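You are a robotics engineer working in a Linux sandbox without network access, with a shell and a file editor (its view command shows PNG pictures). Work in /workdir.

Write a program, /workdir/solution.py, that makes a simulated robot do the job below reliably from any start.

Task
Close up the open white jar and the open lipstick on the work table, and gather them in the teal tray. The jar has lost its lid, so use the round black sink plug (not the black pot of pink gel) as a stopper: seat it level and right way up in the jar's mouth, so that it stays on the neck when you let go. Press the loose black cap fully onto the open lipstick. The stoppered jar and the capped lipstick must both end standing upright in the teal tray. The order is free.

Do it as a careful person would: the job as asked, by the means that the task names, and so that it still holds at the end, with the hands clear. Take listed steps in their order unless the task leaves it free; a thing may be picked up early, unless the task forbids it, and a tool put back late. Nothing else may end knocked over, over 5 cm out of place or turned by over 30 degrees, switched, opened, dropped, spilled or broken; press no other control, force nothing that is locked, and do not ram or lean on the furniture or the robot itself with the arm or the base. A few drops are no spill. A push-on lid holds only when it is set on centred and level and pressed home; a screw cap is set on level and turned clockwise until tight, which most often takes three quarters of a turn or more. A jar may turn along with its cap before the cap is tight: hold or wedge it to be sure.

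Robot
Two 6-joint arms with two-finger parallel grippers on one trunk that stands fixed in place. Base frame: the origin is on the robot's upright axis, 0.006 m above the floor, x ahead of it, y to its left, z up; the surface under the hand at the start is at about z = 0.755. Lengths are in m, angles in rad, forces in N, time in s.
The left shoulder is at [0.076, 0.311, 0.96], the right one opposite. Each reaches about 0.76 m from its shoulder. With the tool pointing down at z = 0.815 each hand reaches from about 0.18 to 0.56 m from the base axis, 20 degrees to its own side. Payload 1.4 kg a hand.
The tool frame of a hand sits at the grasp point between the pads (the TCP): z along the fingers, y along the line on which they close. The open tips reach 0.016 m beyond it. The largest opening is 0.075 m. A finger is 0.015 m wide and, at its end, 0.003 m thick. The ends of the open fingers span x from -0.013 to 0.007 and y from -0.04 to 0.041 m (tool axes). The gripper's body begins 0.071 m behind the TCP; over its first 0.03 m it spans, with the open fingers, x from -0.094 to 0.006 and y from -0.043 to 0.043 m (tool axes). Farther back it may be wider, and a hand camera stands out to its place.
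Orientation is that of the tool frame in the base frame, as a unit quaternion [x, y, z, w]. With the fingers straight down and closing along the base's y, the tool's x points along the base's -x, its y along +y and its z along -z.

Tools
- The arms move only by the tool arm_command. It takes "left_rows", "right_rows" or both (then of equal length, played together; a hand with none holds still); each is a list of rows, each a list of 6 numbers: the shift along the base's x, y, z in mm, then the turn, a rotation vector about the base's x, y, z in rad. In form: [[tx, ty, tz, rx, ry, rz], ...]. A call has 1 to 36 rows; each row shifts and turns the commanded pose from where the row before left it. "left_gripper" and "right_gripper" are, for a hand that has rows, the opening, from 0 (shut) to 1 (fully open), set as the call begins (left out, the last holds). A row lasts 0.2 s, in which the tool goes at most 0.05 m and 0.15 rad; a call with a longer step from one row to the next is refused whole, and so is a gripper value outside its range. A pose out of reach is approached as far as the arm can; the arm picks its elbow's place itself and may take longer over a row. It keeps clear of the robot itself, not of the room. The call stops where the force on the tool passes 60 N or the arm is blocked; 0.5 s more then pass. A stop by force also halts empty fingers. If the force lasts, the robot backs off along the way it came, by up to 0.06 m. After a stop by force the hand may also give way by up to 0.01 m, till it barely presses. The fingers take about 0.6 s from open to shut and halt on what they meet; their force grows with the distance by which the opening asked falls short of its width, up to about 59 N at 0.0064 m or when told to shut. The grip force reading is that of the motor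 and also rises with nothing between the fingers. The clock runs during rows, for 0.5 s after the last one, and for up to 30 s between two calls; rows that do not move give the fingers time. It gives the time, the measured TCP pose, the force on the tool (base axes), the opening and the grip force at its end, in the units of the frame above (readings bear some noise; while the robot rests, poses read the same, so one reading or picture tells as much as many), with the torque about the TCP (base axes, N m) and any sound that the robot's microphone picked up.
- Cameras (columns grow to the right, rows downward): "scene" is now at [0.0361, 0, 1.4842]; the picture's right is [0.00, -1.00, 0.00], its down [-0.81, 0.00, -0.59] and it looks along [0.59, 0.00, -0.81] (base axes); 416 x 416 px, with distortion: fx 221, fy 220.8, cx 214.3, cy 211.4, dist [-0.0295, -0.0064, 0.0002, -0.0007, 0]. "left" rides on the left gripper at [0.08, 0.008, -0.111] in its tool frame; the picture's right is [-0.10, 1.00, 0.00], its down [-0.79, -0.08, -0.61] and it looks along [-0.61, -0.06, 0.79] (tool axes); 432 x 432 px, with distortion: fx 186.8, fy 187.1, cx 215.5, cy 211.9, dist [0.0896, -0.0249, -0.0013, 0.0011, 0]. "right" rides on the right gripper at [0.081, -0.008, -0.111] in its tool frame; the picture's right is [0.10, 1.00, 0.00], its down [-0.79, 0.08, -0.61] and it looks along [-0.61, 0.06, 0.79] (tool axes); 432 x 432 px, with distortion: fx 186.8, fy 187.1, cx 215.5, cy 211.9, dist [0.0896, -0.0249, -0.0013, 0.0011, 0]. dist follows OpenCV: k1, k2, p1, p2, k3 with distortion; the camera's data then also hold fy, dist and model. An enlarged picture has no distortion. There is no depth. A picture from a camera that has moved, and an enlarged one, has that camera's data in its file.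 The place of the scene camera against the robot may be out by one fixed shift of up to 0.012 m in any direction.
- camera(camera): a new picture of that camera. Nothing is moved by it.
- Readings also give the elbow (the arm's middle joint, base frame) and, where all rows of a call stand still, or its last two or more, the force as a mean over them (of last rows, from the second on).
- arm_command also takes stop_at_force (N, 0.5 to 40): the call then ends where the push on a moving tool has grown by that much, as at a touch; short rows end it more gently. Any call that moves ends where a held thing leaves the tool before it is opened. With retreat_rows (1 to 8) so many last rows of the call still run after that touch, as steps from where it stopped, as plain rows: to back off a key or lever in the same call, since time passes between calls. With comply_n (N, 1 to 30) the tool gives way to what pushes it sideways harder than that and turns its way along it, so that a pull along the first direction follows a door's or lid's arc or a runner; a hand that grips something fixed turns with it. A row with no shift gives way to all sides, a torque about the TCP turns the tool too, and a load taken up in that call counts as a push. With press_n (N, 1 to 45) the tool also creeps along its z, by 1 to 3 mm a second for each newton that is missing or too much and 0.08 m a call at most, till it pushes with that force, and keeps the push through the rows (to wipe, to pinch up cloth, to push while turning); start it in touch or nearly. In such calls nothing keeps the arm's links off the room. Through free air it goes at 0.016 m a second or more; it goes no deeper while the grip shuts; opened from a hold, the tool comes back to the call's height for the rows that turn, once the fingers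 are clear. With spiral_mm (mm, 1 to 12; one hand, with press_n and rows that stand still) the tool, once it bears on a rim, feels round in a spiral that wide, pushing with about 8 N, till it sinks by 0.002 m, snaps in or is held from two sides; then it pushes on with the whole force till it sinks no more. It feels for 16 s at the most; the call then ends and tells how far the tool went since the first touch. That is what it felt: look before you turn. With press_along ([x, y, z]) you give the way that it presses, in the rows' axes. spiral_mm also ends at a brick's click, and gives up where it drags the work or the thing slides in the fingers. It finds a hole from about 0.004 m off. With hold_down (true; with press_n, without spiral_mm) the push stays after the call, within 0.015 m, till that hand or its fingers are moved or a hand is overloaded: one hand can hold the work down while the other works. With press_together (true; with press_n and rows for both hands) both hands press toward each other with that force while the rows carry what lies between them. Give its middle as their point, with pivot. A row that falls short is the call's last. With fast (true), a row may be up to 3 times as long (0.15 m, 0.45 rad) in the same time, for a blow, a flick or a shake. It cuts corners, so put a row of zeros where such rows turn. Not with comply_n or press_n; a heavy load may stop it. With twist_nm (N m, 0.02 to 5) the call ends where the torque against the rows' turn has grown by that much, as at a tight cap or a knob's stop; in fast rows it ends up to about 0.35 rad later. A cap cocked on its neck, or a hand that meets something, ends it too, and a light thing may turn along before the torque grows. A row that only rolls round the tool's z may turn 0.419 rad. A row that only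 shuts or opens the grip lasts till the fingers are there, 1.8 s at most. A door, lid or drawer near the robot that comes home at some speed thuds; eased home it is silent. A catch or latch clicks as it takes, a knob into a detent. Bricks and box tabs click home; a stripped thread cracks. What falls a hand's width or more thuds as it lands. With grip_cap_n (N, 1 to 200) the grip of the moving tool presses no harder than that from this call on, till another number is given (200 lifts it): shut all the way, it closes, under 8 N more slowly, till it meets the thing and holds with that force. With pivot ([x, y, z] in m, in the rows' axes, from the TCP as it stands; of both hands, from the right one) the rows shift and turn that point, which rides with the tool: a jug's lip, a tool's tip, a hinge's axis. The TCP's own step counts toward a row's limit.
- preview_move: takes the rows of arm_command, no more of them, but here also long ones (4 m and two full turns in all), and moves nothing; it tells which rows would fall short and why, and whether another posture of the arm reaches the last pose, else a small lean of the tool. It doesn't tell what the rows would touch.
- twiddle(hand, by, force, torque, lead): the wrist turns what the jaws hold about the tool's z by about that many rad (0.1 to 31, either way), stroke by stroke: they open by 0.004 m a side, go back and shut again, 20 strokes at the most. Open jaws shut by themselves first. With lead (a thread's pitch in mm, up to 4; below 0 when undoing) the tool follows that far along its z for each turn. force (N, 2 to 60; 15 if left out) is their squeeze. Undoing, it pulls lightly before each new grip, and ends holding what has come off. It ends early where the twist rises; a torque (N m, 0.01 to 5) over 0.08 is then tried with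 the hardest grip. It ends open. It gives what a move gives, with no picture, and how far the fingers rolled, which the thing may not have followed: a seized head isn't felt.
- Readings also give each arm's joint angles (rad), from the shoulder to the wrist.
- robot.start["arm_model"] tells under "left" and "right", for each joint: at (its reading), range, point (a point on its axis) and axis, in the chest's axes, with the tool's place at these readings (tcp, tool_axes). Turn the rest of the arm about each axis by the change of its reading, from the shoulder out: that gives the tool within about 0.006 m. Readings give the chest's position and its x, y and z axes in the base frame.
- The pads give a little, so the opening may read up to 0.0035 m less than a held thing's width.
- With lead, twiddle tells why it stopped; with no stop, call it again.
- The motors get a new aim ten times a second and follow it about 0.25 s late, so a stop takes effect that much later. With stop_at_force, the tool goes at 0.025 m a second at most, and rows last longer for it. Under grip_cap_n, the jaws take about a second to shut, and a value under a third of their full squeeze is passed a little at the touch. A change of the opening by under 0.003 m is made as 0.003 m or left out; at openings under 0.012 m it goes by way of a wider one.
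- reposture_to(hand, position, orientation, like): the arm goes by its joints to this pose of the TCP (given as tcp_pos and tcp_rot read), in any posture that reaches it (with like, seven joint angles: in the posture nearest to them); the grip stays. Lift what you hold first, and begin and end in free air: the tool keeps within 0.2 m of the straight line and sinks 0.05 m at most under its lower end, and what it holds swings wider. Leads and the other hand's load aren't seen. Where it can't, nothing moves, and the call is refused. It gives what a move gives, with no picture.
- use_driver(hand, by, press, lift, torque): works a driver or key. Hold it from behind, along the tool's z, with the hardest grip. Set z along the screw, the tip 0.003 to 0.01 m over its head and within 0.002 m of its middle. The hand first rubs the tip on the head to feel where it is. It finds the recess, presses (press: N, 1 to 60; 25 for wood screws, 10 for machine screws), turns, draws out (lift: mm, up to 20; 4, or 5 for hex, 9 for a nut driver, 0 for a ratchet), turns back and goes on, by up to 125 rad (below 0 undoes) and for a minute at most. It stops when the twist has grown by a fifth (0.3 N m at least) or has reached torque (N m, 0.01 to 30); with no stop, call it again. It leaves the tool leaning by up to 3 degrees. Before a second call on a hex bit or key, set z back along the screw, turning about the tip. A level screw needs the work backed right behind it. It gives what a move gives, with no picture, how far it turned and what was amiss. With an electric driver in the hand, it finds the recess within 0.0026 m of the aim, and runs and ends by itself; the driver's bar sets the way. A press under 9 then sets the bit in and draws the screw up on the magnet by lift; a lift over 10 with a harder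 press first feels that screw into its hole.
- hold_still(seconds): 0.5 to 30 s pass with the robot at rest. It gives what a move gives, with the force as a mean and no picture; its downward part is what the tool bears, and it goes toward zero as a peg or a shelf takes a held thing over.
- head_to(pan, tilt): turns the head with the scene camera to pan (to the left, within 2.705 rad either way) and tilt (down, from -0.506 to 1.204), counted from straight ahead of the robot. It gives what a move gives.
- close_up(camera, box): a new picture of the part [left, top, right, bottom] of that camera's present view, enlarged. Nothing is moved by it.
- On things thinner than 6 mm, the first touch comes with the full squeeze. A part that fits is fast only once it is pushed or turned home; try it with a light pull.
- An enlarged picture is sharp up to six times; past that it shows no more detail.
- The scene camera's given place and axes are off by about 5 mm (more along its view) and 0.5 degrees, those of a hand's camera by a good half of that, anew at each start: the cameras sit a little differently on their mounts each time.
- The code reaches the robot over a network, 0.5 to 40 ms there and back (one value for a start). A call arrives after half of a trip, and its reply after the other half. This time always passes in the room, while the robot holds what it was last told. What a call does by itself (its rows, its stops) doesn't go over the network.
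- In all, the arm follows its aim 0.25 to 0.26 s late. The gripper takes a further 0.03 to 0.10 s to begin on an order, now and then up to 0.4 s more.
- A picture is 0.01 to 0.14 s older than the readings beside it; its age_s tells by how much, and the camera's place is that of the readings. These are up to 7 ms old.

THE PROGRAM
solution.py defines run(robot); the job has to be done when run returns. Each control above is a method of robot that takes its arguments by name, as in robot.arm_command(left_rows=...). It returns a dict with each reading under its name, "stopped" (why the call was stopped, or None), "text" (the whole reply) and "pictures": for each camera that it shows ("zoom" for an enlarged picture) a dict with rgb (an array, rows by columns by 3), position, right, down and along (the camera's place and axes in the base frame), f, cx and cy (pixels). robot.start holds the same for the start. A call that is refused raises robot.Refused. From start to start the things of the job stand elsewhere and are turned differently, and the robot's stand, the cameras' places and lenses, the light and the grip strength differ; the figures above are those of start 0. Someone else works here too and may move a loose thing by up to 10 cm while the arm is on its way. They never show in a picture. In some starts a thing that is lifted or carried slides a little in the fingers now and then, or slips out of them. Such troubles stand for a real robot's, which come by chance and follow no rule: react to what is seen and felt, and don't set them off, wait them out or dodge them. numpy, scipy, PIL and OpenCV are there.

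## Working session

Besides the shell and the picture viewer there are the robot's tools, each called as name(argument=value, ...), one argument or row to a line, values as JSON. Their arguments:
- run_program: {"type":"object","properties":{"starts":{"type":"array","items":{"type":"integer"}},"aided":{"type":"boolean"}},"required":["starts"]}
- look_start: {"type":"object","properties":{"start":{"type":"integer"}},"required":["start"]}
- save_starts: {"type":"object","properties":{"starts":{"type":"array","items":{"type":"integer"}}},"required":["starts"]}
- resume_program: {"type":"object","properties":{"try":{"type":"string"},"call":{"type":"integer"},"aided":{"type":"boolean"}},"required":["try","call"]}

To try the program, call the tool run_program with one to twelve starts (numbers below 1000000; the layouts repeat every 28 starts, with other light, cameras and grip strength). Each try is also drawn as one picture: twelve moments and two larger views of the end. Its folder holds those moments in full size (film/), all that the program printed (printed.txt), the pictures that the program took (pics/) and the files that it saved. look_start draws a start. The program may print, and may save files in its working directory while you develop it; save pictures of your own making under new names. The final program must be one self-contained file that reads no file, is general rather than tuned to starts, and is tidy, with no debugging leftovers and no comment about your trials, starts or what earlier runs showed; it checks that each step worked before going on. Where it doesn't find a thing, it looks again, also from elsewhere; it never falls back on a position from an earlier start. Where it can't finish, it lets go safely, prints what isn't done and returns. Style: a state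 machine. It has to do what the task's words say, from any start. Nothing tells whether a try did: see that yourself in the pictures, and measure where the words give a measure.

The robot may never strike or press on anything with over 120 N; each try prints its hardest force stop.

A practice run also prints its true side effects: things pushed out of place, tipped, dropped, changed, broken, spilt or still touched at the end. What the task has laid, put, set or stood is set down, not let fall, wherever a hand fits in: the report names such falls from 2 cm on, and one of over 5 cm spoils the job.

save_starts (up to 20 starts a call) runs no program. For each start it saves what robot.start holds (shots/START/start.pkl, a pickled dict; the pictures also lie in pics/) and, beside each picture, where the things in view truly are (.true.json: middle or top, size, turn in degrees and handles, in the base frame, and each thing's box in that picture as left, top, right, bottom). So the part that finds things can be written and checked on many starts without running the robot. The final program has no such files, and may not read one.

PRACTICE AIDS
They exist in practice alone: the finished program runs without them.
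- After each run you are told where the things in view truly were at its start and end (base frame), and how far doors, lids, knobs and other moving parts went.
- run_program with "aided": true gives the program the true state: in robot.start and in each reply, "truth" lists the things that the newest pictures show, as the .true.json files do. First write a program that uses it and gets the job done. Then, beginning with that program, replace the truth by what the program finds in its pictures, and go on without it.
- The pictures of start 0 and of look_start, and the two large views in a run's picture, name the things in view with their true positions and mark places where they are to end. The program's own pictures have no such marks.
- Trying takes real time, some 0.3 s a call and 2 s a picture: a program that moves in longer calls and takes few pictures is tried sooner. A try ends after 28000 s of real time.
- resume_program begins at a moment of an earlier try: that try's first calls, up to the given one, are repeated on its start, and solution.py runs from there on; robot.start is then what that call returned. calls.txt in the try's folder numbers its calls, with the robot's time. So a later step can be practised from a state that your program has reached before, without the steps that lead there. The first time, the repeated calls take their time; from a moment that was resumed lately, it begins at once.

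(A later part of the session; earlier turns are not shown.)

View /workdir/v/m0.png

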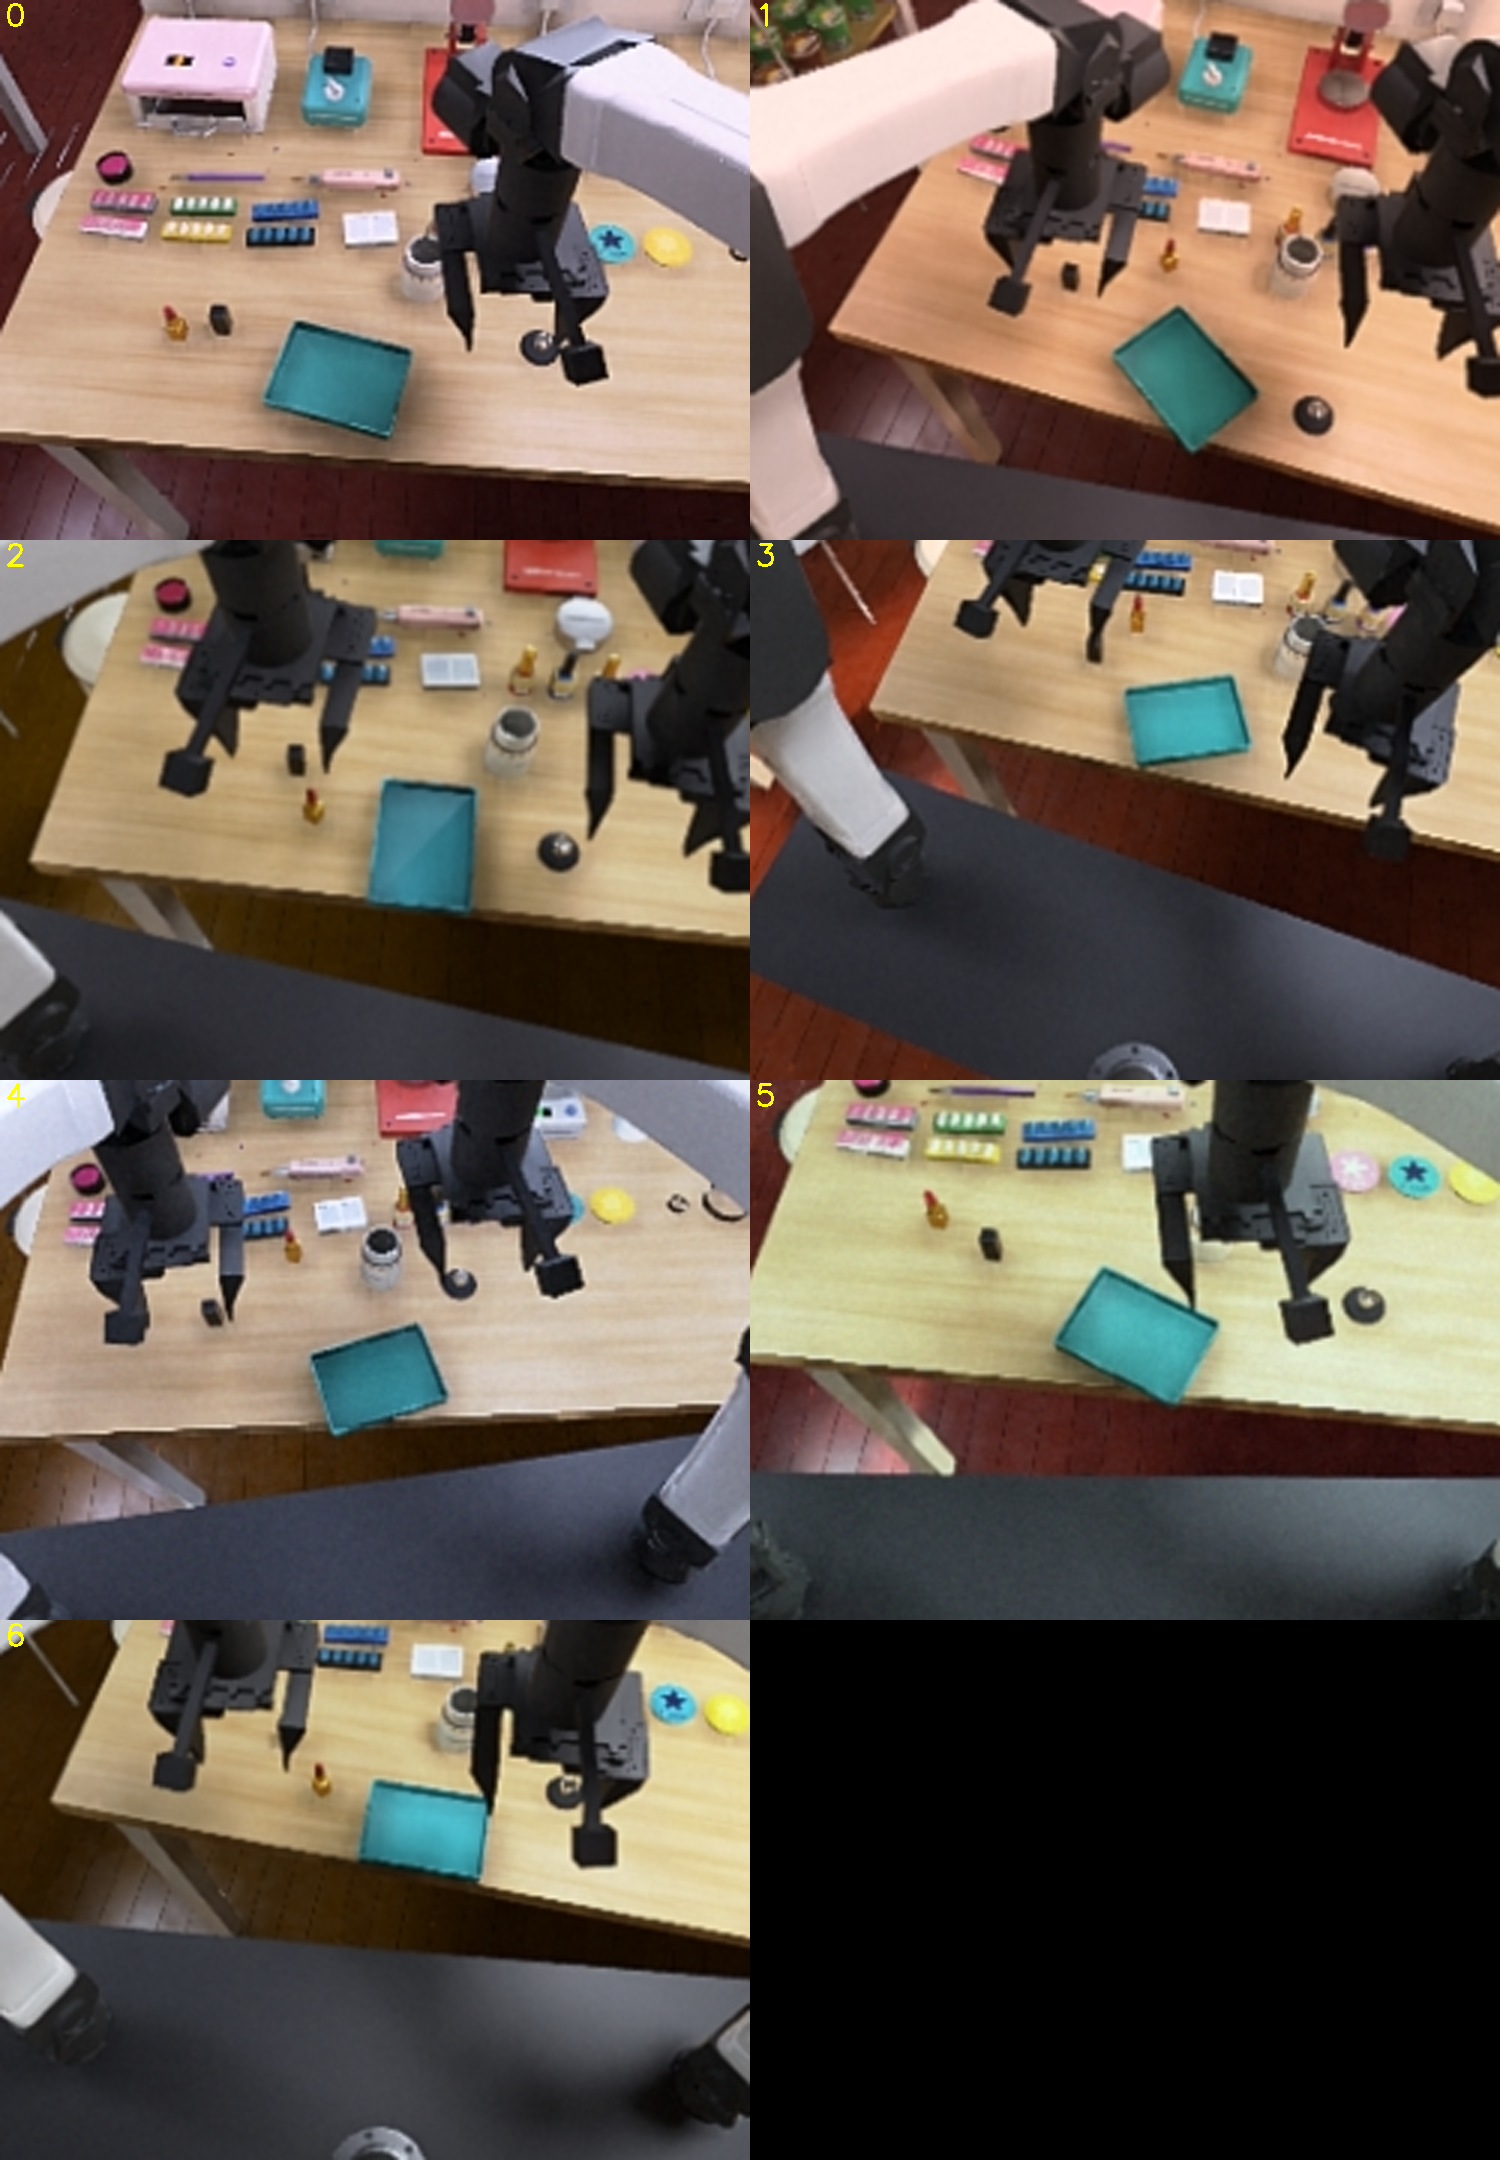

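```bash
cd /workdir && mkdir -p dev && cat > dev/common.py <<'EOF'
import numpy as np, cv2, pickle, time
from scipy.spatial.transform import Rotation as Rot
np.set_printoptions(precision=4, suppress=True, linewidth=200)
DOWN = np.diag([-1., 1., -1.])
def project(p, X):
    X = np.atleast_2d(X) - p['position']
    x = X @ p['right'] / (X @ p['along']); y = X @ p['down'] / (X @ p['along'])
    if p.get('dist') is not None:
        k1, k2, p1, p2, k3 = p['dist']; r2 = x*x+y*y
        g = 1+k1*r2+k2*r2*r2+k3*r2**3
        x, y = x*g+2*p1*x*y+p2*(r2+2*x*x), y*g+p1*(r2+2*y*y)+2*p2*x*y
    return np.c_[p['f']*x+p['cx'], p.get('fy', p['f'])*y+p['cy']]
class B:
    def __init__(s, robot):
        s.r = robot; s.last = robot.start; s.log = []
        s.cmd = {h: s.pose(h) for h in ('left', 'right')}
    def pose(s, h):
        return np.array(s.last[h+'_tcp_pos']), Rot.from_quat(s.last[h+'_tcp_rot']).as_matrix()
    def go(s, goals, step=0.04, **kw):
        n = 1; d = {}
        for h, (p, R) in goals.items():
            p0, R0 = s.cmd[h]
            dp = np.array(p)-p0; dr = Rot.from_matrix(R@R0.T).as_rotvec()
            n = max(n, int(np.ceil(np.linalg.norm(dp)/step)), int(np.ceil(np.linalg.norm(dr)/0.13)))
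            d[h] = dp, dr
        rows = {h+'_rows': [list(map(float, np.r_[dp*1000/n, dr/n]))]*n for h, (dp, dr) in d.items()}
        s.last = s.r.arm_command(**rows, **kw)
        for h, (p, R) in goals.items():
            s.cmd[h] = np.array(p, float), R
            q, Q = s.pose(h)
            print('go', h, np.array(p), 'err mm', (q-p)*1000, 'deg', np.degrees(Rot.from_matrix(Q@R.T).as_rotvec()), s.last['stopped'], s.last[h+'_contact_force'], s.last[h+'_gripper_width'])
        return s.last
    def zoom(s, cam, pic, X, half, tag):
        u, v = project(pic, X)[0]
        H, W = pic['rgb'].shape[:2]
        u = min(max(u, half), W-half); v = min(max(v, half), H-half)
        r = s.r.close_up(camera=cam, box=[int(u-half), int(v-half), int(u+half), int(v+half)])
        s.log.append((tag, r))
        return r
def Rz(a): return Rot.from_euler('z', a, degrees=True).as_matrix()
def Ry(a): return Rot.from_euler('y', a, degrees=True).as_matrix()
def Rx(a): return Rot.from_euler('x', a, degrees=True).as_matrix()
EOF
cat > dev/e1.py <<'EOF'
def run(robot):
    b = B(robot)
    print([m for m in dir(robot) if not m.startswith('_')])
    r = b.go({'left': ([0.25, 0.45, 1.0], DOWN), 'right': ([0.25, -0.45, 1.0], DOWN)})
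    print(r.keys()); print(r['text']); print(r['pictures'].keys())
    r = robot.head_to(pan=0.0, tilt=1.05); print(r['text'])
    r = robot.camera(camera='scene'); print(r.keys()); print(r['text'])
    pic = r['pictures']['scene']
    print(r['truth'])
    things = r['truth']['things'] if isinstance(r['truth'], dict) else r['truth']
    T = {t['name']: t for t in things}
    for n in ('lipstick', 'lipstick cap', 'plug', 'nail remover jar'):
        z = b.zoom('scene', pic, T[n]['centre'], 24, n)
        print(z['text'], {k: (v if k != 'rgb' else v.shape) for k, v in z['pictures']['zoom'].items()})
    for h, ns in (('left', ('lipstick', 'lipstick cap')), ('right', ('plug', 'nail remover jar'))):
        for n in ns:
            c = np.array(T[n]['centre']); top = T[n]['foot_top_z'][1]
            b.go({h: ([c[0], c[1], 0.92], DOWN)})
            b.go({h: ([c[0], c[1], top+0.045], DOWN)})
            r = robot.camera(camera=h)
            z = b.zoom(h, r['pictures'][h], c, 60, n)
            print(z['text'], {k: (v if k != 'rgb' else v.shape) for k, v in z['pictures']['zoom'].items()})
            b.go({h: ([c[0], c[1], 0.92], DOWN)})
        b.go({h: ([0.25, 0.45 if h == 'left' else -0.45, 1.0], DOWN)})
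EOF
cat dev/common.py dev/e1.py > solution.py
```

```text
(no output)
```

run_program(
  starts=[1],
  aided=true,
)

```text
start 1: the program ran to its end; ended at 25 s after 29 calls; force stops 0; side effects: none; picture: runs/003_start1/film.png
truly, at the start (base frame, m): lipstick middle [0.478, 0.034, 0.788], turned 129.0 degrees; nail remover jar middle [0.481, -0.127, 0.795], turned 6.0 degrees; teal sorting tray top [0.324, -0.007, 0.758], turned -132.0 degrees; plug middle [0.304, -0.162, 0.768], turned -119.0 degrees; lipstick cap middle [0.427, 0.156, 0.777], turned 83.0 degrees; sorting tray middle [0.324, -0.007, 0.765], turned -132.0 degrees; used tip bar middle [0.56, 0.09, 0.764], turned 89.0 degrees; settled polish bottle middle [0.534, -0.219, 0.792], turned -97.0 degrees; settled polish bottle middle [0.539, -0.17, 0.792], turned -97.0 degrees; settled polish bottle middle [0.545, -0.12, 0.792], turned -97.0 degrees; bare tip bar middle [0.573, 0.204, 0.764], turned 83.0 degrees; used tip bar middle [0.604, 0.084, 0.764], turned 92.0 degrees; badge blank middle [0.537, -0.28, 0.759], turned -97.0 degrees; filled resin mould middle [0.566, -0.032, 0.762], turned 91.0 degrees; bare tip bar middle [0.618, 0.199, 0.764], turned 86.0 degrees; badge blank middle [0.528, -0.355, 0.759], turned -97.0 degrees
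truly, at the end (base frame, m): lipstick middle [0.478, 0.034, 0.788], turned 129.0 degrees; nail remover jar middle [0.481, -0.127, 0.795], turned 6.0 degrees; teal sorting tray top [0.324, -0.007, 0.758], turned -132.0 degrees; plug middle [0.304, -0.162, 0.768], turned -119.0 degrees; badge blank middle [0.519, -0.429, 0.759], turned -97.0 degrees; silver ring middle [0.508, -0.529, 0.759], turned 83.0 degrees; badge blank middle [0.528, -0.355, 0.759], turned -97.0 degrees; silver bangle middle [0.499, -0.603, 0.761], turned 83.0 degrees; steel cuff middle [0.49, -0.678, 0.765], turned 83.0 degrees; badge blank middle [0.537, -0.28, 0.759], turned -97.0 degrees; settled polish bottle middle [0.534, -0.219, 0.792], turned -97.0 degrees
truly, parts that move: electric nail file switch slides from 0 (shut) to 12 (open) mm: 0 at the start, 0 to 0 on the way, 0 at the end; remover tin lid turns from 0 (shut) to 105 (open) degrees: -0 at the start, -0 to -0 on the way, -0 at the end
.3678, 0.0971, 0.9801]), 'right': array([ 0.0974,  0.9953, -0.0038]), 'down': array([ 0.7958, -0.0756,  0.6009]), 'along': array([ 0.5978, -0.0617, -0.7993]), 'f': 682.1, 'cx': 370.5, 'cy': 286.3, 'age_s': 0.054, 'rgb': (432, 432, 3)}
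go left [0.478 0.034 0.92 ] err mm [-27.3  53.3  14. ] deg [-1.3749 -1.7187  0.    ] None [0.4, -0.5, 0.0] 0.075
go left [0.427 0.156 0.92 ] err mm [-31.4  53.4   5.8] deg [-0.2292  0.3438  0.2292] None [6.0, -2.9, 0.2] 0.075
go left [0.427 0.156 0.844] err mm [-28.9  53.4  12.4] deg [-0.5729 -1.1459  0.2292] None [0.2, -0.5, 2.9] 0.075
3.66 times; it has an f, cx and cy of its own {'position': array([0.3158, 0.2175, 0.9659]), 'right': array([ 0.0949,  0.9955, -0.0083]), 'down': array([ 0.7753, -0.0687,  0.6279]), 'along': array([ 0.6245, -0.066 , -0.7782]), 'f': 683.5, 'cx': 367.2, 'cy': 304.1, 'age_s': 0.043, 'rgb': (432, 432, 3)}
go left [0.427 0.156 0.92 ] err mm [-32.4  53.8   2.6] deg [-0.2292  0.4584  0.2292] None [-4.3, 0.6, -3.1] 0.075
go left [0.25 0.45 1.  ] err mm [-33.5  54.1   8.6] deg [ 0.3438 -0.1146  0.1146] None [-2.3, -3.8, -2.2] 0.075
go right [ 0.304 -0.162  0.92 ] err mm [-2.8 -1.4  0.8] deg [0.6875 0.     0.1146] None [-5.8, -3.1, -1.8] 0.075
go right [ 0.304 -0.162  0.827] err mm [2.1 1.4 3.6] deg [ 1.0313 -0.5729  0.    ] None [0.2, 0.4, 2.9] 0.075
3.63 times; it has an f, cx and cy of its own {'position': array([ 0.2245, -0.1713,  0.9412]), 'right': array([-0.0961,  0.9952,  0.0161]), 'down': array([0.7805, 0.0652, 0.6218]), 'along': array([ 0.6177,  0.0724, -0.783 ]), 'f': 678.7, 'cx': 221.5, 'cy': 377.3, 'age_s': 0.035, 'rgb': (432, 432, 3)}
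go right [ 0.304 -0.162  0.92 ] err mm [-2.1 -1.  -4.4] deg [0.3438 0.8021 0.    ] None [-0.8, -0.9, -3.4] 0.075
go right [ 0.481 -0.127  0.92 ] err mm [ 3.2  3.9 -2.6] deg [ 1.8345 -3.5544 -0.344 ] None [-13.1, -4.6, -6.0] 0.075
go right [ 0.481 -0.127  0.88 ] err mm [-12.8   1.8  -8.2] deg [0.2292 0.9167 0.    ] None [5.7, 2.5, 1.4] 0.075
3.64 times; it has an f, cx and cy of its own {'position': array([ 0.3894, -0.1342,  0.9849]), 'right': array([-0.098 ,  0.9951,  0.0054]), 'down': array([0.7962, 0.0751, 0.6003]), 'along': array([ 0.597 ,  0.0631, -0.7997]), 'f': 679.1, 'cx': 228.5, 'cy': 345.9, 'age_s': 0.022, 'rgb': (432, 432, 3)}
go right [ 0.481 -0.127  0.92 ] err mm [ 1.7  4.3 -1.9] deg [ 1.7199 -3.4399 -0.2293] None [-11.4, -3.5, -4.1] 0.075
go right [ 0.25 -0.45  1.  ] err mm [-9.9 -2.9 -3.6] deg [ 0.      0.573  -0.2292] None [3.4, -0.3, 0.1] 0.075
```

```bash
cd /workdir && ls -R runs/003_start1 | head -80; cut -c1-700 runs/003_start1/printed.txt; cat runs/003_start1/calls.txt | cut -c1-200
```

```text
runs/003_start1:
calls.txt
film
film.png
pics
printed.txt
solution.py

runs/003_start1/film:
00_0s.png
01_0s.png
02_4s.png
03_4s.png
04_9s.png
05_9s.png
06_14s.png
07_14s.png
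08_20s.png
09_20s.png
10_25s.png
11_25s.png

runs/003_start1/pics:
000_left.json
000_left.png
000_right.json
000_right.png
000_scene.json
000_scene.png
003_scene.json
003_scene.png
004_zoom.json
004_zoom.png
005_zoom.json
005_zoom.png
006_zoom.json
006_zoom.png
007_zoom.json
007_zoom.png
010_left.json
010_left.png
011_zoom.json
011_zoom.png
016_left.json
016_left.png
017_zoom.json
017_zoom.png
023_right.json
023_right.png
024_zoom.json
024_zoom.png
029_right.json
029_right.png
030_zoom.json
030_zoom.png
['Refused', 'start']
go left [0.25 0.45 1.  ] err mm [-2.   0.5 -0.2] deg [0.4584 0.     0.2292] None [-3.9, -3.5, -3.6] 0.075
go right [ 0.25 -0.45  1.  ] err mm [-3.4  1.  -0.9] deg [-0.3438  0.2292 -0.1146] None [-1.1, 3.2, -1.0] 0.075
dict_keys(['stopped', 'text', 'time_s', 'left_tcp_pos', 'left_tcp_rot', 'left_contact_force', 'left_moment', 'left_gripper_width', 'left_grip_force', 'left_joint angles', 'left_elbow', 'right_tcp_pos', 'right_tcp_rot', 'right_contact_force', 'right_moment', 'right_gripper_width', 'right_grip_force', 'right_joint angles', 'right_elbow', "left joints allow a turn about the tool's z of", "right joints allow a turn about the tool's z of", 'chest position', 'chest axes', 'head pan, tilt', 'truth', 'pictures'])
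time_s: 2.3
left_tcp_pos: [0.248, 0.4505, 0.9998]
left_tcp_rot: [-0.002, 1.0, 0.004, 0.0]
left_contact_force: [-3.9, -3.5, -3.6]
left_moment: [0.06, -0.01, 0.08]
left_gripper_width: 0.075
left_grip_force: 0.1
left_joint angles: [-0.572, 0.016, 0.0, 1.731, 1.391, 1.576, -0.569]
left_elbow: [0.0801, 0.313, 1.224]
right_tcp_pos: [0.2466, -0.449, 0.9991]
right_tcp_rot: [0.001, 1.0, -0.003, -0.002]
right_contact_force: [-1.1, 3.2, -1.0]
right_moment: [-0.04, 0.06, -0.08]
right_gripper_width: 0.075
right_grip_force: 0.1
right_joint angles: [-0.571, 0.009, 0.0, 1.742, 1.391, 1.576, -0.569]
right_elbow: [0.079, -0.312, 1.2241]
left joints allow a turn about the tool's z of: [1.396, -2.793]
right joints allow a turn about the tool's z of: [2.793, -1.396]
chest position: [0.0, 0.0, 0.9599]
chest axes: [[1.0, 0.0, 0.0], [0.0, 1.0, 0.0], [0.0, 0.0, 1.0]]
head pan, tilt: [0.169, 0.995]
dict_keys([])
time_s: 3.5
left_tcp_pos: [0.2482, 0.4506, 0.9998]
left_tcp_rot: [-0.003, 1.0, 0.004, 0.0]
left_contact_force: [-2.2, -1.4, -1.0]
left_moment: [0.05, -0.01, 0.02]
left_gripper_width: 0.075
left_grip_force: 0.0
left_joint angles: [-0.572, 0.016, 0.0, 1.731, 1.391, 1.578, -0.567]
left_elbow: [0.0801, 0.313, 1.224]
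right_tcp_pos: [0.2468, -0.4491, 0.9989]
right_tcp_rot: [0.001, 1.0, -0.003, -0.002]
right_contact_force: [-2.3, 2.4, -1.9]
right_moment: [-0.06, 0.04, -0.02]
right_gripper_width: 0.075
right_grip_force: 0.1
right_joint angles: [-0.571, 0.01, 0.0, 1.742, 1.391, 1.576, -0.569]
right_elbow: [0.079, -0.312, 1.2241]
chest position: [0.0, 0.0, 0.9599]
chest axes: [[1.0, 0.0, 0.0], [0.0, 1.0, 0.0], [0.0, 0.0, 1.0]]
head pan, tilt: [-0.002, 1.049]
dict_keys(['stopped', 'text', 'taken', 'truth', 'pictures'])
taken
[{'name': 'lipstick', 'centre': [0.478, 0.034, 0.788], 'size': [0.019, 0.019, 0.066], 'yaw': 129.0, 'tilt': 0, 'foot_top_z': [0.755, 0.821]}, {'name': 'nail remover jar', 'centre': [0.481, -0.127, 0.795], 'size': [0.056, 0.056, 0.08], 'yaw': 6.0, 'tilt': 0, 'foot_top_z': [0.755, 0.835]}, {'name': 'teal sorting tray', 'top': [0.324, -0.007, 0.758], 'size': [0.136, 0.096], 'yaw': -132.0}, {'name': 'plug', 'centre': [0.304, -0.162, 0.768], 'size': [0.048, 0.048, 0.027], 'yaw': -119.0, 'tilt': 0, 'foot_top_z': [0.755, 0.782], 'handles': [[0.304, -0.162, 0.777]]}, {'name': 'badge blank', 'centre': [0.519, -0.429, 0.759], 'size': [0.056, 0.056, 0.008], 'yaw': -97.0, 'tilt': 0, 'foot_top_z': [0.755
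8.63 times; it has an f, cx and cy of its own {'position': array([ 0.0283, -0.0001,  1.476 ]), 'right': array([-0.001, -1.   ,  0.   ]), 'down': array([-0.8669,  0.0009, -0.4985]), 'along': array([ 0.4985, -0.0005, -0.8669]), 'f': 1833.6, 'cx': 288.2, 'cy': 315.3, 'age_s': 0.03, 'rgb': (416, 416, 3)}
8.63 times; it has an f, cx and cy of its own {'position': array([ 0.0283, -0.0001,  1.476 ]), 'right': array([-0.0011, -1.    ,  0.    ]), 'down': array([-0.8669,  0.0009, -0.4984]), 'along': array([ 0.4984, -0.0005, -0.8669]), 'f': 1833.6, 'cx': 565.1, 'cy': 202.6, 'age_s': 0.037, 'rgb': (416, 416, 3)}
8.58 times; it has an f, cx and cy of its own {'position': array([ 0.0283, -0.0001,  1.476 ]), 'right': array([-0.0011, -1.    ,  0.    ]), 'down': array([-0.8669,  0.0009, -0.4984]), 'along': array([ 0.4984, -0.0005, -0.8669]), 'f': 1823.0, 'cx': -177.5, 'cy': -65.0, 'age_s': 0.033, 'rgb': (416, 416, 3)}
8.62 times; it has an f, cx and cy of its own {'position': array([ 0.0283, -0.0001,  1.476 ]), 'right': array([-0.0011, -1.    ,  0.    ]), 'down': array([-0.8669,  0.0009, -0.4984]), 'along': array([ 0.4984, -0.0005, -0.8669]), 'f': 1830.1, 'cx': -75.0, 'cy': 332.5, 'age_s': 0.03, 'rgb': (416, 416, 3)}
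go left [0.478 0.034 0.92 ] err mm [-24.   51.4   9.8] deg [-1.3749 -1.8332  0.    ] None [-8.5, 5.0, -3.3] 0.075
go left [0.478 0.034 0.866] err mm [-31.9  55.    1.9] deg [-0.1146  0.9167  0.    ] None [9.0, -4.5, 0.3] 0.075
3.65 times; it has an f, cx and cy of its own {'position': array([0.3678, 0.0971, 0.9801]), 'right': array([ 0.0974,  0.9953, -0.0038]), 'down': array([ 0.7958, -0.0756,  0.6009]), 'along': array([ 0.5978, -0.0617, -0.7993]), 'f': 682.1, 'cx': 370.5, 'cy': 286.3, 'age_s': 0.054, 'rgb': (432, 432, 3)}
go left [0.478 0.034 0.92 ] err mm [-27.3  53.3  14. ] deg [-1.3749 -1.7187  0.    ] None [0.4, -0.5, 0.0] 0.075
go left [0.427 0.156 0.92 ] err mm [-31.4  53.4   5.8] deg [-0.2292  0.3438  0.2292] None [6.0, -2.9, 0.2] 0.075
go left [0.427 0.156 0.844] err mm [-28.9  53.4  12.4] deg [-0.5729 -1.1459  0.2292] None [0.2, -0.5, 2.9] 0.075
3.66 times; it has an f, cx and cy of its own {'position': array([0.3158, 0.2175, 0.9659]), 'right': array([ 0.0949,  0.9955, -0.0083]), 'down': array([ 0.7753, -0.0687,  0.6279]), 'along': array([ 0.6245, -0.066 , -0.7782]), 'f': 683.5, 'cx': 367.2, 'cy': 304.1, 'age_s': 0.043, 'rgb': (432, 432, 3)}
go left [0.427 0.156 0.92 ] err mm [-32.4  53.8   2.6] deg [-0.2292  0.4584  0.2292] None [-4.3, 0.6, -3.1] 0.075
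go left [0.25 0.45 1.  ] err mm [-33.5  54.1   8.6] deg [ 0.3438 -0.1146  0.1146] None [-2.3, -3.8, -2.2] 0.075
go right [ 0.304 -0.162  0.92 ] err mm [-2.8 -1.4  0.8] deg [0.6875 0.     0.1146] None [-5.8, -3.1, -1.8] 0.075
go right [ 0.304 -0.162  0.827] err mm [2.1 1.4 3.6] deg [ 1.0313 -0.5729  0.    ] None [0.2, 0.4, 2.9] 0.075
3.63 times; it has an f, cx and cy of its own {'position': array([ 0.2245, -0.1713,  0.9412]), 'right': array([-0.0961,  0.9952,  0.0161]), 'down': array([0.7805, 0.0652, 0.6218]), 'along': array([ 0.6177,  0.0724, -0.783 ]), 'f': 678.7, 'cx': 221.5, 'cy': 377.3, 'age_s': 0.035, 'rgb': (432, 432, 3)}
go right [ 0.304 -0.162  0.92 ] err mm [-2.1 -1.  -4.4] deg [0.3438 0.8021 0.    ] None [-0.8, -0.9, -3.4] 0.075
go right [ 0.481 -0.127  0.92 ] err mm [ 3.2  3.9 -2.6] deg [ 1.8345 -3.5544 -0.344 ] None [-13.1, -4.6, -6.0] 0.075
go right [ 0.481 -0.127  0.88 ] err mm [-12.8   1.8  -8.2] deg [0.2292 0.9167 0.    ] None [5.7, 2.5, 1.4] 0.075
3.64 times; it has an f, cx and cy of its own {'position': array([ 0.3894, -0.1342,  0.9849]), 'right': array([-0.098 ,  0.9951,  0.0054]), 'down': array([0.7962, 0.0751, 0.6003]), 'along': array([ 0.597 ,  0.0631, -0.7997]), 'f': 679.1, 'cx': 228.5, 'cy': 345.9, 'age_s': 0.022, 'rgb': (432, 432, 3)}
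go right [ 0.481 -0.127  0.92 ] err mm [ 1.7  4.3 -1.9] deg [ 1.7199 -3.4399 -0.2293] None [-11.4, -3.5, -4.1] 0.075
go right [ 0.25 -0.45  1.  ] err mm [-9.9 -2.9 -3.6] deg [ 0.      0.573  -0.2292] None [3.4, -0.3, 0.1] 0.075
1 2.3 s arm_command
2 3.5 s head_to
3 3.5 s camera
4 3.5 s close_up
5 3.6 s close_up
6 3.6 s close_up
7 3.6 s close_up
8 6.6 s arm_command
9 7.5 s arm_command
10 7.5 s camera
11 7.6 s close_up
12 8.6 s arm_command
13 9.9 s arm_command
14 10.9 s arm_command
15 10.9 s camera
16 10.9 s close_up
17 11.9 s arm_command
18 14.2 s arm_command
19 16.4 s arm_command
20 17.5 s arm_command
21 17.5 s camera
22 17.5 s close_up
23 18.7 s arm_command
24 20.2 s arm_command
25 21.1 s arm_command
26 21.2 s camera
27 21.2 s close_up
28 22.1 s arm_command
29 24.9 s arm_command
```

View /workdir/runs/003_start1/film.png

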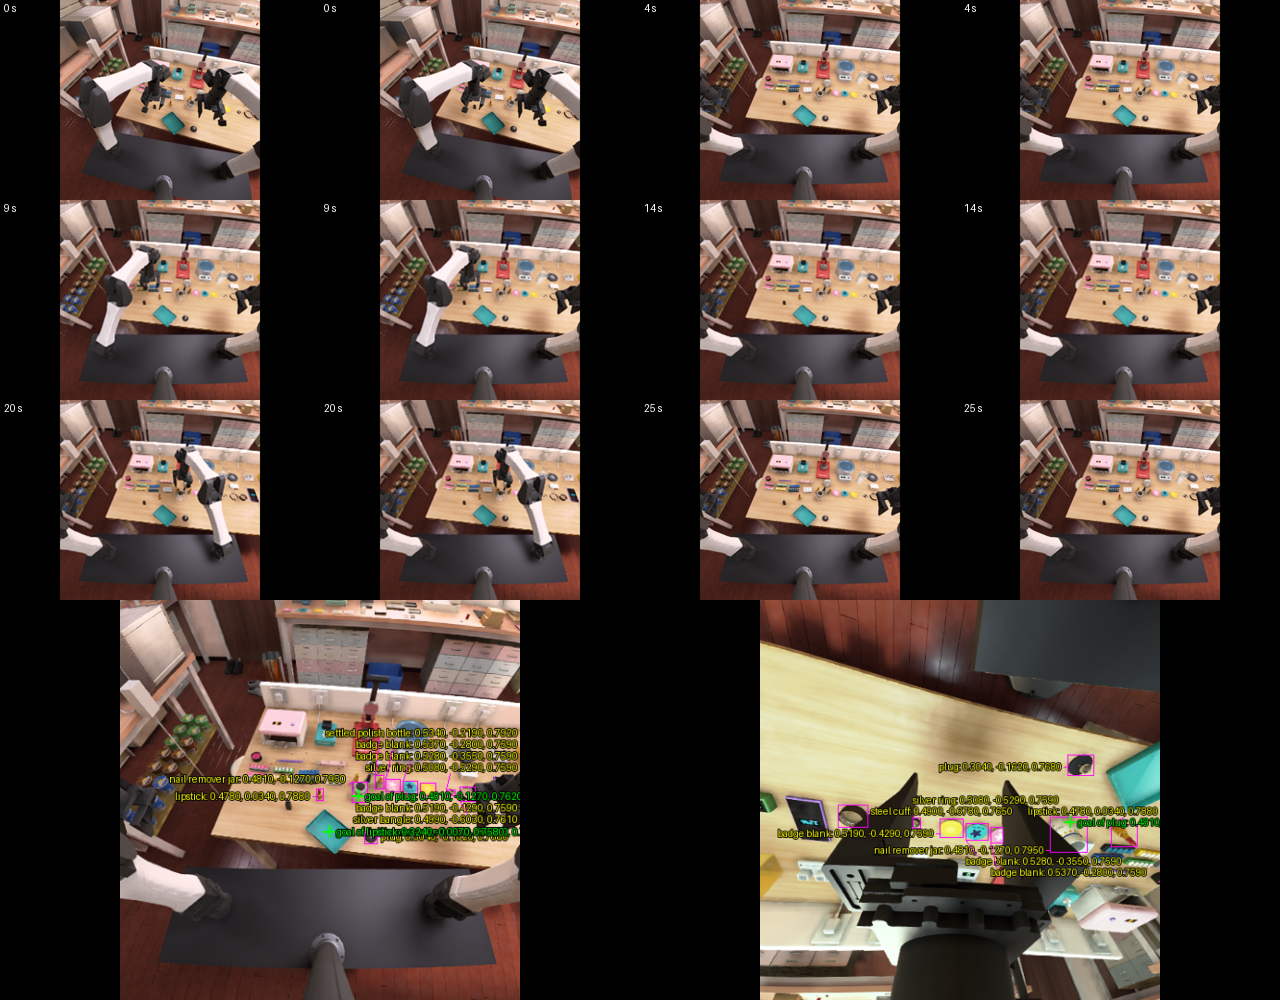

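```bash
cd /workdir && cat > dev/mont.py <<'EOF'
import sys, cv2, numpy as np, os
def mont(ims, out, cols=4, size=432, labels=None):
    L=[]
    for i,im in enumerate(ims):
        if im.ndim==2: im=cv2.cvtColor(im,cv2.COLOR_GRAY2BGR)
        s=size/max(im.shape[:2])
        im=cv2.resize(im,None,fx=s,fy=s,interpolation=cv2.INTER_CUBIC if s>1 else cv2.INTER_AREA)
        c=np.zeros((size,size,3),np.uint8); c[:im.shape[0],:im.shape[1]]=im[:size,:size]
        if labels: cv2.putText(c,str(labels[i]),(3,14),0,0.5,(0,0,0),3); cv2.putText(c,str(labels[i]),(3,14),0,0.5,(0,255,255),1)
        L.append(c)
    while len(L)%cols: L.append(np.zeros_like(L[0]))
    cv2.imwrite(out,np.vstack([np.hstack(L[i:i+cols]) for i in range(0,len(L),cols)]))
if __name__=='__main__':
    out,cols,size=sys.argv[1],int(sys.argv[2]),int(sys.argv[3]); fs=sys.argv[4:]
    mont([cv2.imread(f) for f in fs],out,cols,size,[f.replace('runs/','').replace('pics/','').replace('.png','') for f in fs])
EOF
python3 dev/mont.py v/a.png 4 432 runs/003_start1/pics/00[4-7]_zoom.png runs/003_start1/pics/0[1-3]*.png
```

```text
(no output)
```

View /workdir/v/a.png

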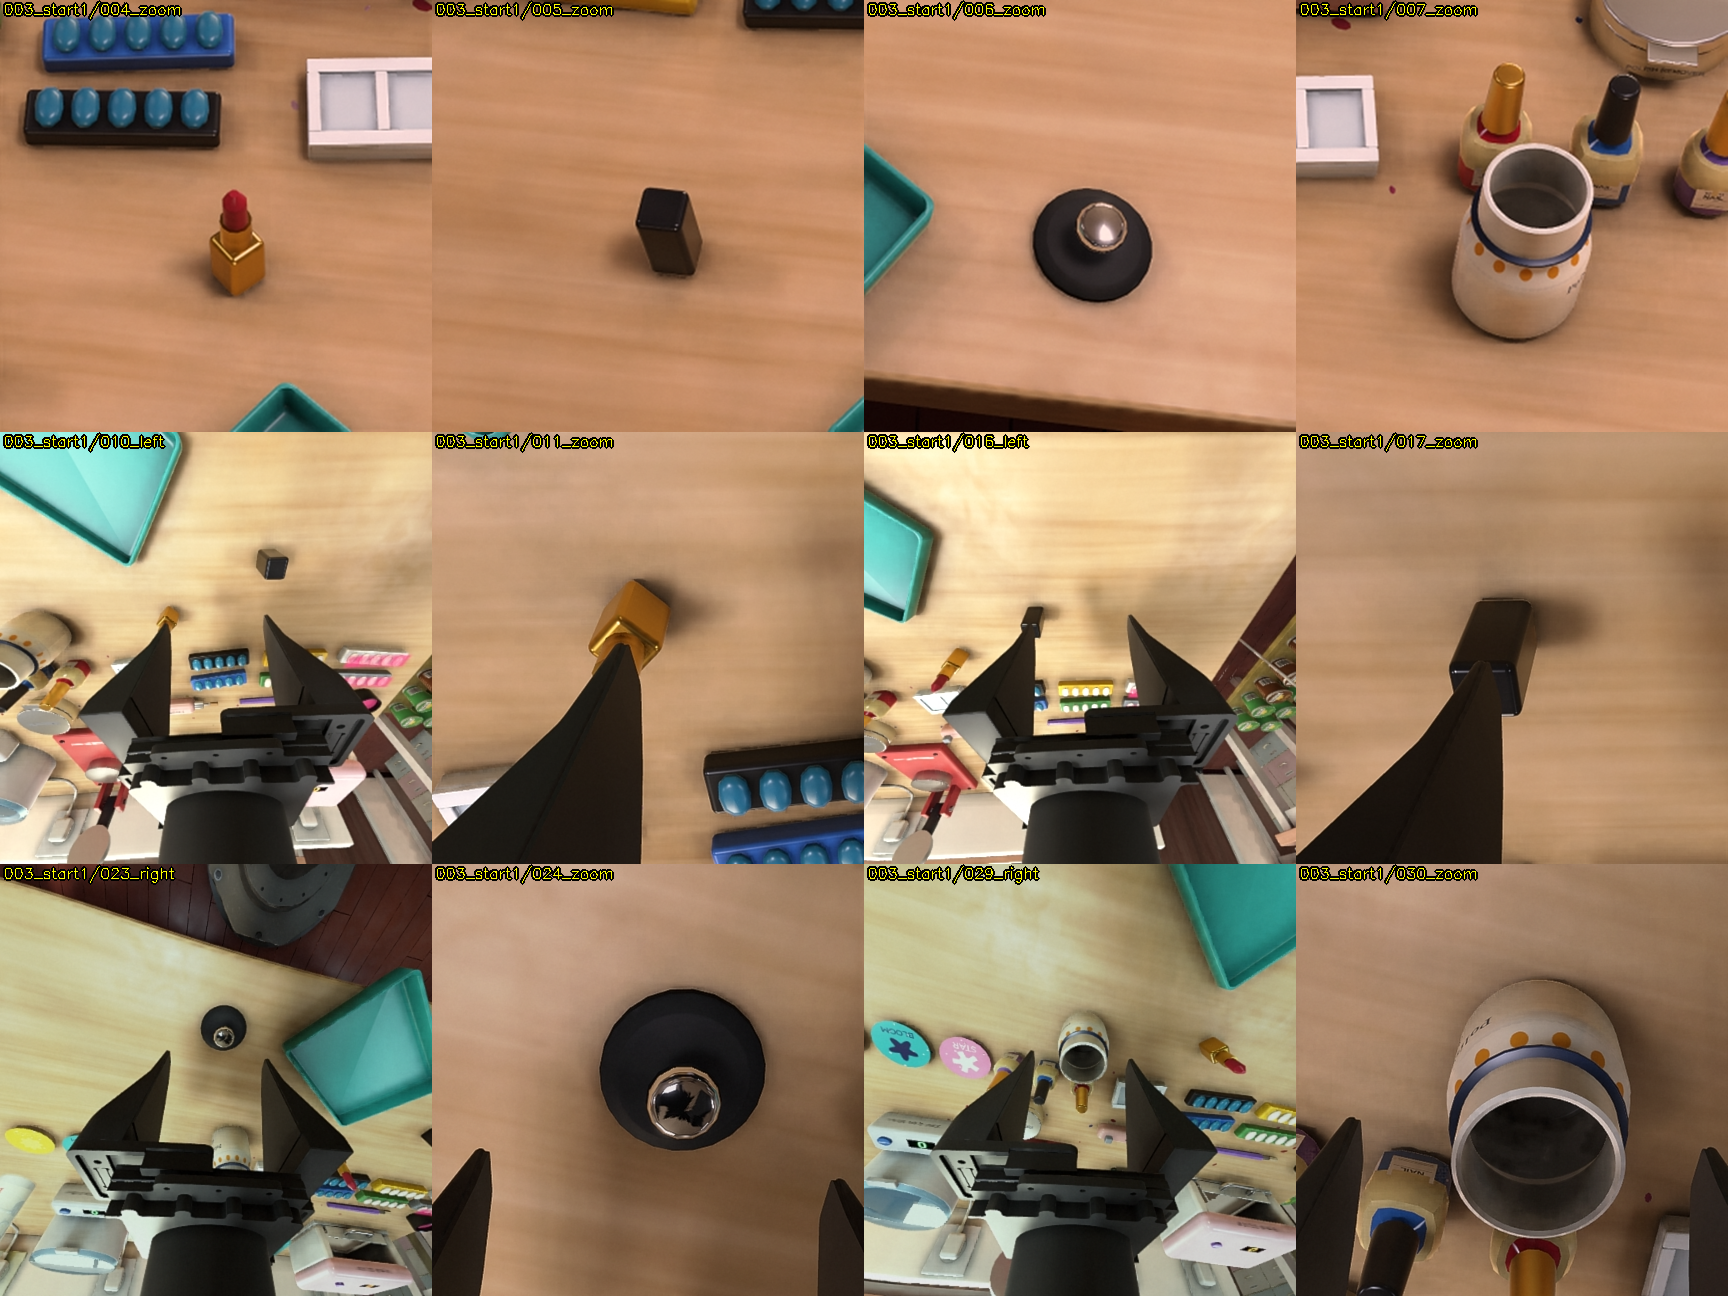

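```bash
cd /workdir && cat >> dev/common.py <<'EOF'
IDX = [0, 1, 3, 4, 5, 6]
class Kin:
    def __init__(s, start, h):
        m = start['arm_model'][h]
        s.at = np.array(m['at'])[IDX]; s.range = np.array(m['range'])[IDX]
        c = np.array([0, 0, 0.96])
        s.point = np.array(m['point'])[IDX]+c
        a = np.array(m['axis'])[IDX]; s.axis = a/np.linalg.norm(a, axis=1)[:, None]
        s.tcp = np.array(m['tcp'])+c
        s.R0 = Rot.from_matrix(np.array(m['tool_axes']).T).as_matrix()
    def fk(s, q, jac=False):
        R = np.eye(3); t = np.zeros(3); A = []; P = []
        for j in range(6):
            A.append(R@s.axis[j]); P.append(R@s.point[j]+t)
            Q = cv2.Rodrigues(s.axis[j]*(q[j]-s.at[j]))[0]
            t = t+R@(s.point[j]-Q@s.point[j]); R = R@Q
        p = R@s.tcp+t
        if jac:
            A = np.array(A)
            return p, R@s.R0, np.vstack([np.cross(A, p-np.array(P)).T, A.T])
        return p, R@s.R0
    def ik(s, p, R, q):
        q = np.array(q, float)
        for i in range(60):
            p1, R1, J = s.fk(q, True)
            e = np.r_[p-p1, Rot.from_matrix(R@R1.T).as_rotvec()]
            if np.abs(e).max() < 1e-7: break
            dq = np.linalg.solve(J.T@J+1e-6*np.eye(6), J.T@e)
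            q += dq*min(1, 0.3/np.abs(dq).max())
        return q, np.abs(e).max()
def joints(r, h): return np.array(r[h+'_joint angles'])[IDX]
def strip(r): return {k: v for k, v in r.items() if k not in ('text',)}
EOF
cat > dev/e2.py <<'EOF'
def run(robot):
    b = B(robot); h = 'left'; K = Kin(robot.start, h); log = []
    b.go({'right': ([0.25, -0.45, 1.0], DOWN)})
    p = np.array([0.44, 0.15, 0.90]); R = Rz(-10)@Ry(-20)@DOWN
    r = robot.reposture_to(hand=h, position=p.tolist(), orientation=Rot.from_matrix(R).as_quat().tolist())
    print(r['text']); b.last = r; b.cmd[h] = p, R
    q0, e = K.ik(p, R, joints(r, h)); print(q0, e)
    log.append((-1, q0, strip(r)))
    for k in range(3):
        r = robot.hold_still(seconds=2); log.append((-1, q0, strip(r)))
    for j in range(6):
        st = 0.004 if j < 3 else 0.008
        for k in list(range(1, 11))+list(range(9, -11, -1))+list(range(-9, 1)):
            q = q0.copy(); q[j] += st*k
            r = b.go({h: K.fk(q)}); log.append((j, q, strip(r)))
    pickle.dump((strip(robot.start), log), open('log.pkl', 'wb'))
EOF
cat dev/common.py dev/e2.py | sed "s/^            print('go'/            0 and print('go'/" > solution.py
```

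```text
(no output)
```

run_program(
  starts=[1],
  aided=true,
)

```text
start 1: the program ran to its end; ended at 187 s after 245 calls; force stops 0; side effects: none; picture: runs/004_start1/film.png
truly, at the start (base frame, m): lipstick middle [0.478, 0.034, 0.788], turned 129.0 degrees; nail remover jar middle [0.481, -0.127, 0.795], turned 6.0 degrees; teal sorting tray top [0.324, -0.007, 0.758], turned -132.0 degrees; plug middle [0.304, -0.162, 0.768], turned -119.0 degrees; lipstick cap middle [0.427, 0.156, 0.777], turned 83.0 degrees; sorting tray middle [0.324, -0.007, 0.765], turned -132.0 degrees; used tip bar middle [0.56, 0.09, 0.764], turned 89.0 degrees; settled polish bottle middle [0.534, -0.219, 0.792], turned -97.0 degrees; settled polish bottle middle [0.539, -0.17, 0.792], turned -97.0 degrees; settled polish bottle middle [0.545, -0.12, 0.792], turned -97.0 degrees; bare tip bar middle [0.573, 0.204, 0.764], turned 83.0 degrees; used tip bar middle [0.604, 0.084, 0.764], turned 92.0 degrees; badge blank middle [0.537, -0.28, 0.759], turned -97.0 degrees; filled resin mould middle [0.566, -0.032, 0.762], turned 91.0 degrees; bare tip bar middle [0.618, 0.199, 0.764], turned 86.0 degrees; badge blank middle [0.528, -0.355, 0.759], turned -97.0 degrees
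truly, at the end (base frame, m): lipstick middle [0.478, 0.034, 0.788], turned 129.0 degrees; nail remover jar middle [0.481, -0.127, 0.795], turned 6.0 degrees; teal sorting tray top [0.324, -0.007, 0.758], turned -132.0 degrees; plug middle [0.304, -0.162, 0.768], turned -119.0 degrees; lipstick cap middle [0.427, 0.156, 0.777], turned 83.0 degrees; used tip bar middle [0.56, 0.09, 0.764], turned 89.0 degrees; bare tip bar middle [0.573, 0.204, 0.764], turned 83.0 degrees; used tip bar middle [0.604, 0.084, 0.764], turned 92.0 degrees; bare tip bar middle [0.618, 0.199, 0.764], turned 86.0 degrees; sorting tray middle [0.324, -0.007, 0.765], turned -132.0 degrees; painted tip bar middle [0.587, 0.318, 0.764], turned 77.0 degrees; filled resin mould middle [0.566, -0.032, 0.762], turned 91.0 degrees; gel brush middle [0.675, 0.187, 0.76], turned 87.0 degrees; painted tip bar middle [0.631, 0.313, 0.764], turned 80.0 degrees; electric nail file middle [0.654, -0.001, 0.767], turned 85.0 degrees; settled polish bottle middle [0.545, -0.12, 0.792], turned -97.0 degrees
time_s: 3.1
left_tcp_pos: [0.4415, 0.148, 0.9048]
left_tcp_rot: [0.085, 0.98, -0.018, 0.177]
left_contact_force: [1.7, -1.4, 2.7]
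left_moment: [-0.01, 0.1, 0.09]
left_gripper_width: 0.075
left_grip_force: 0.1
left_joint angles: [0.386, 0.4, 0.0, 1.642, 0.749, 1.641, 0.202]
left_elbow: [0.174, 0.254, 1.203]
right_tcp_pos: [0.2471, -0.4497, 1.0012]
right_tcp_rot: [0.002, 1.0, -0.003, 0.0]
right_contact_force: [-2.9, 2.4, -2.4]
right_moment: [-0.06, 0.03, -0.01]
right_gripper_width: 0.075
right_grip_force: 0.1
right_joint angles: [-0.572, 0.012, 0.0, 1.73, 1.398, 1.574, -0.569]
right_elbow: [0.0791, -0.3121, 1.224]
chest position: [0.0, 0.0, 0.9599]
chest axes: [[1.0, 0.0, 0.0], [0.0, 1.0, 0.0], [0.0, 0.0, 1.0]]
head pan, tilt: [0.169, 0.995]
[0.3839 0.4049 1.6529 0.7419 1.6419 0.1971] 2.419358824390372e-09
```

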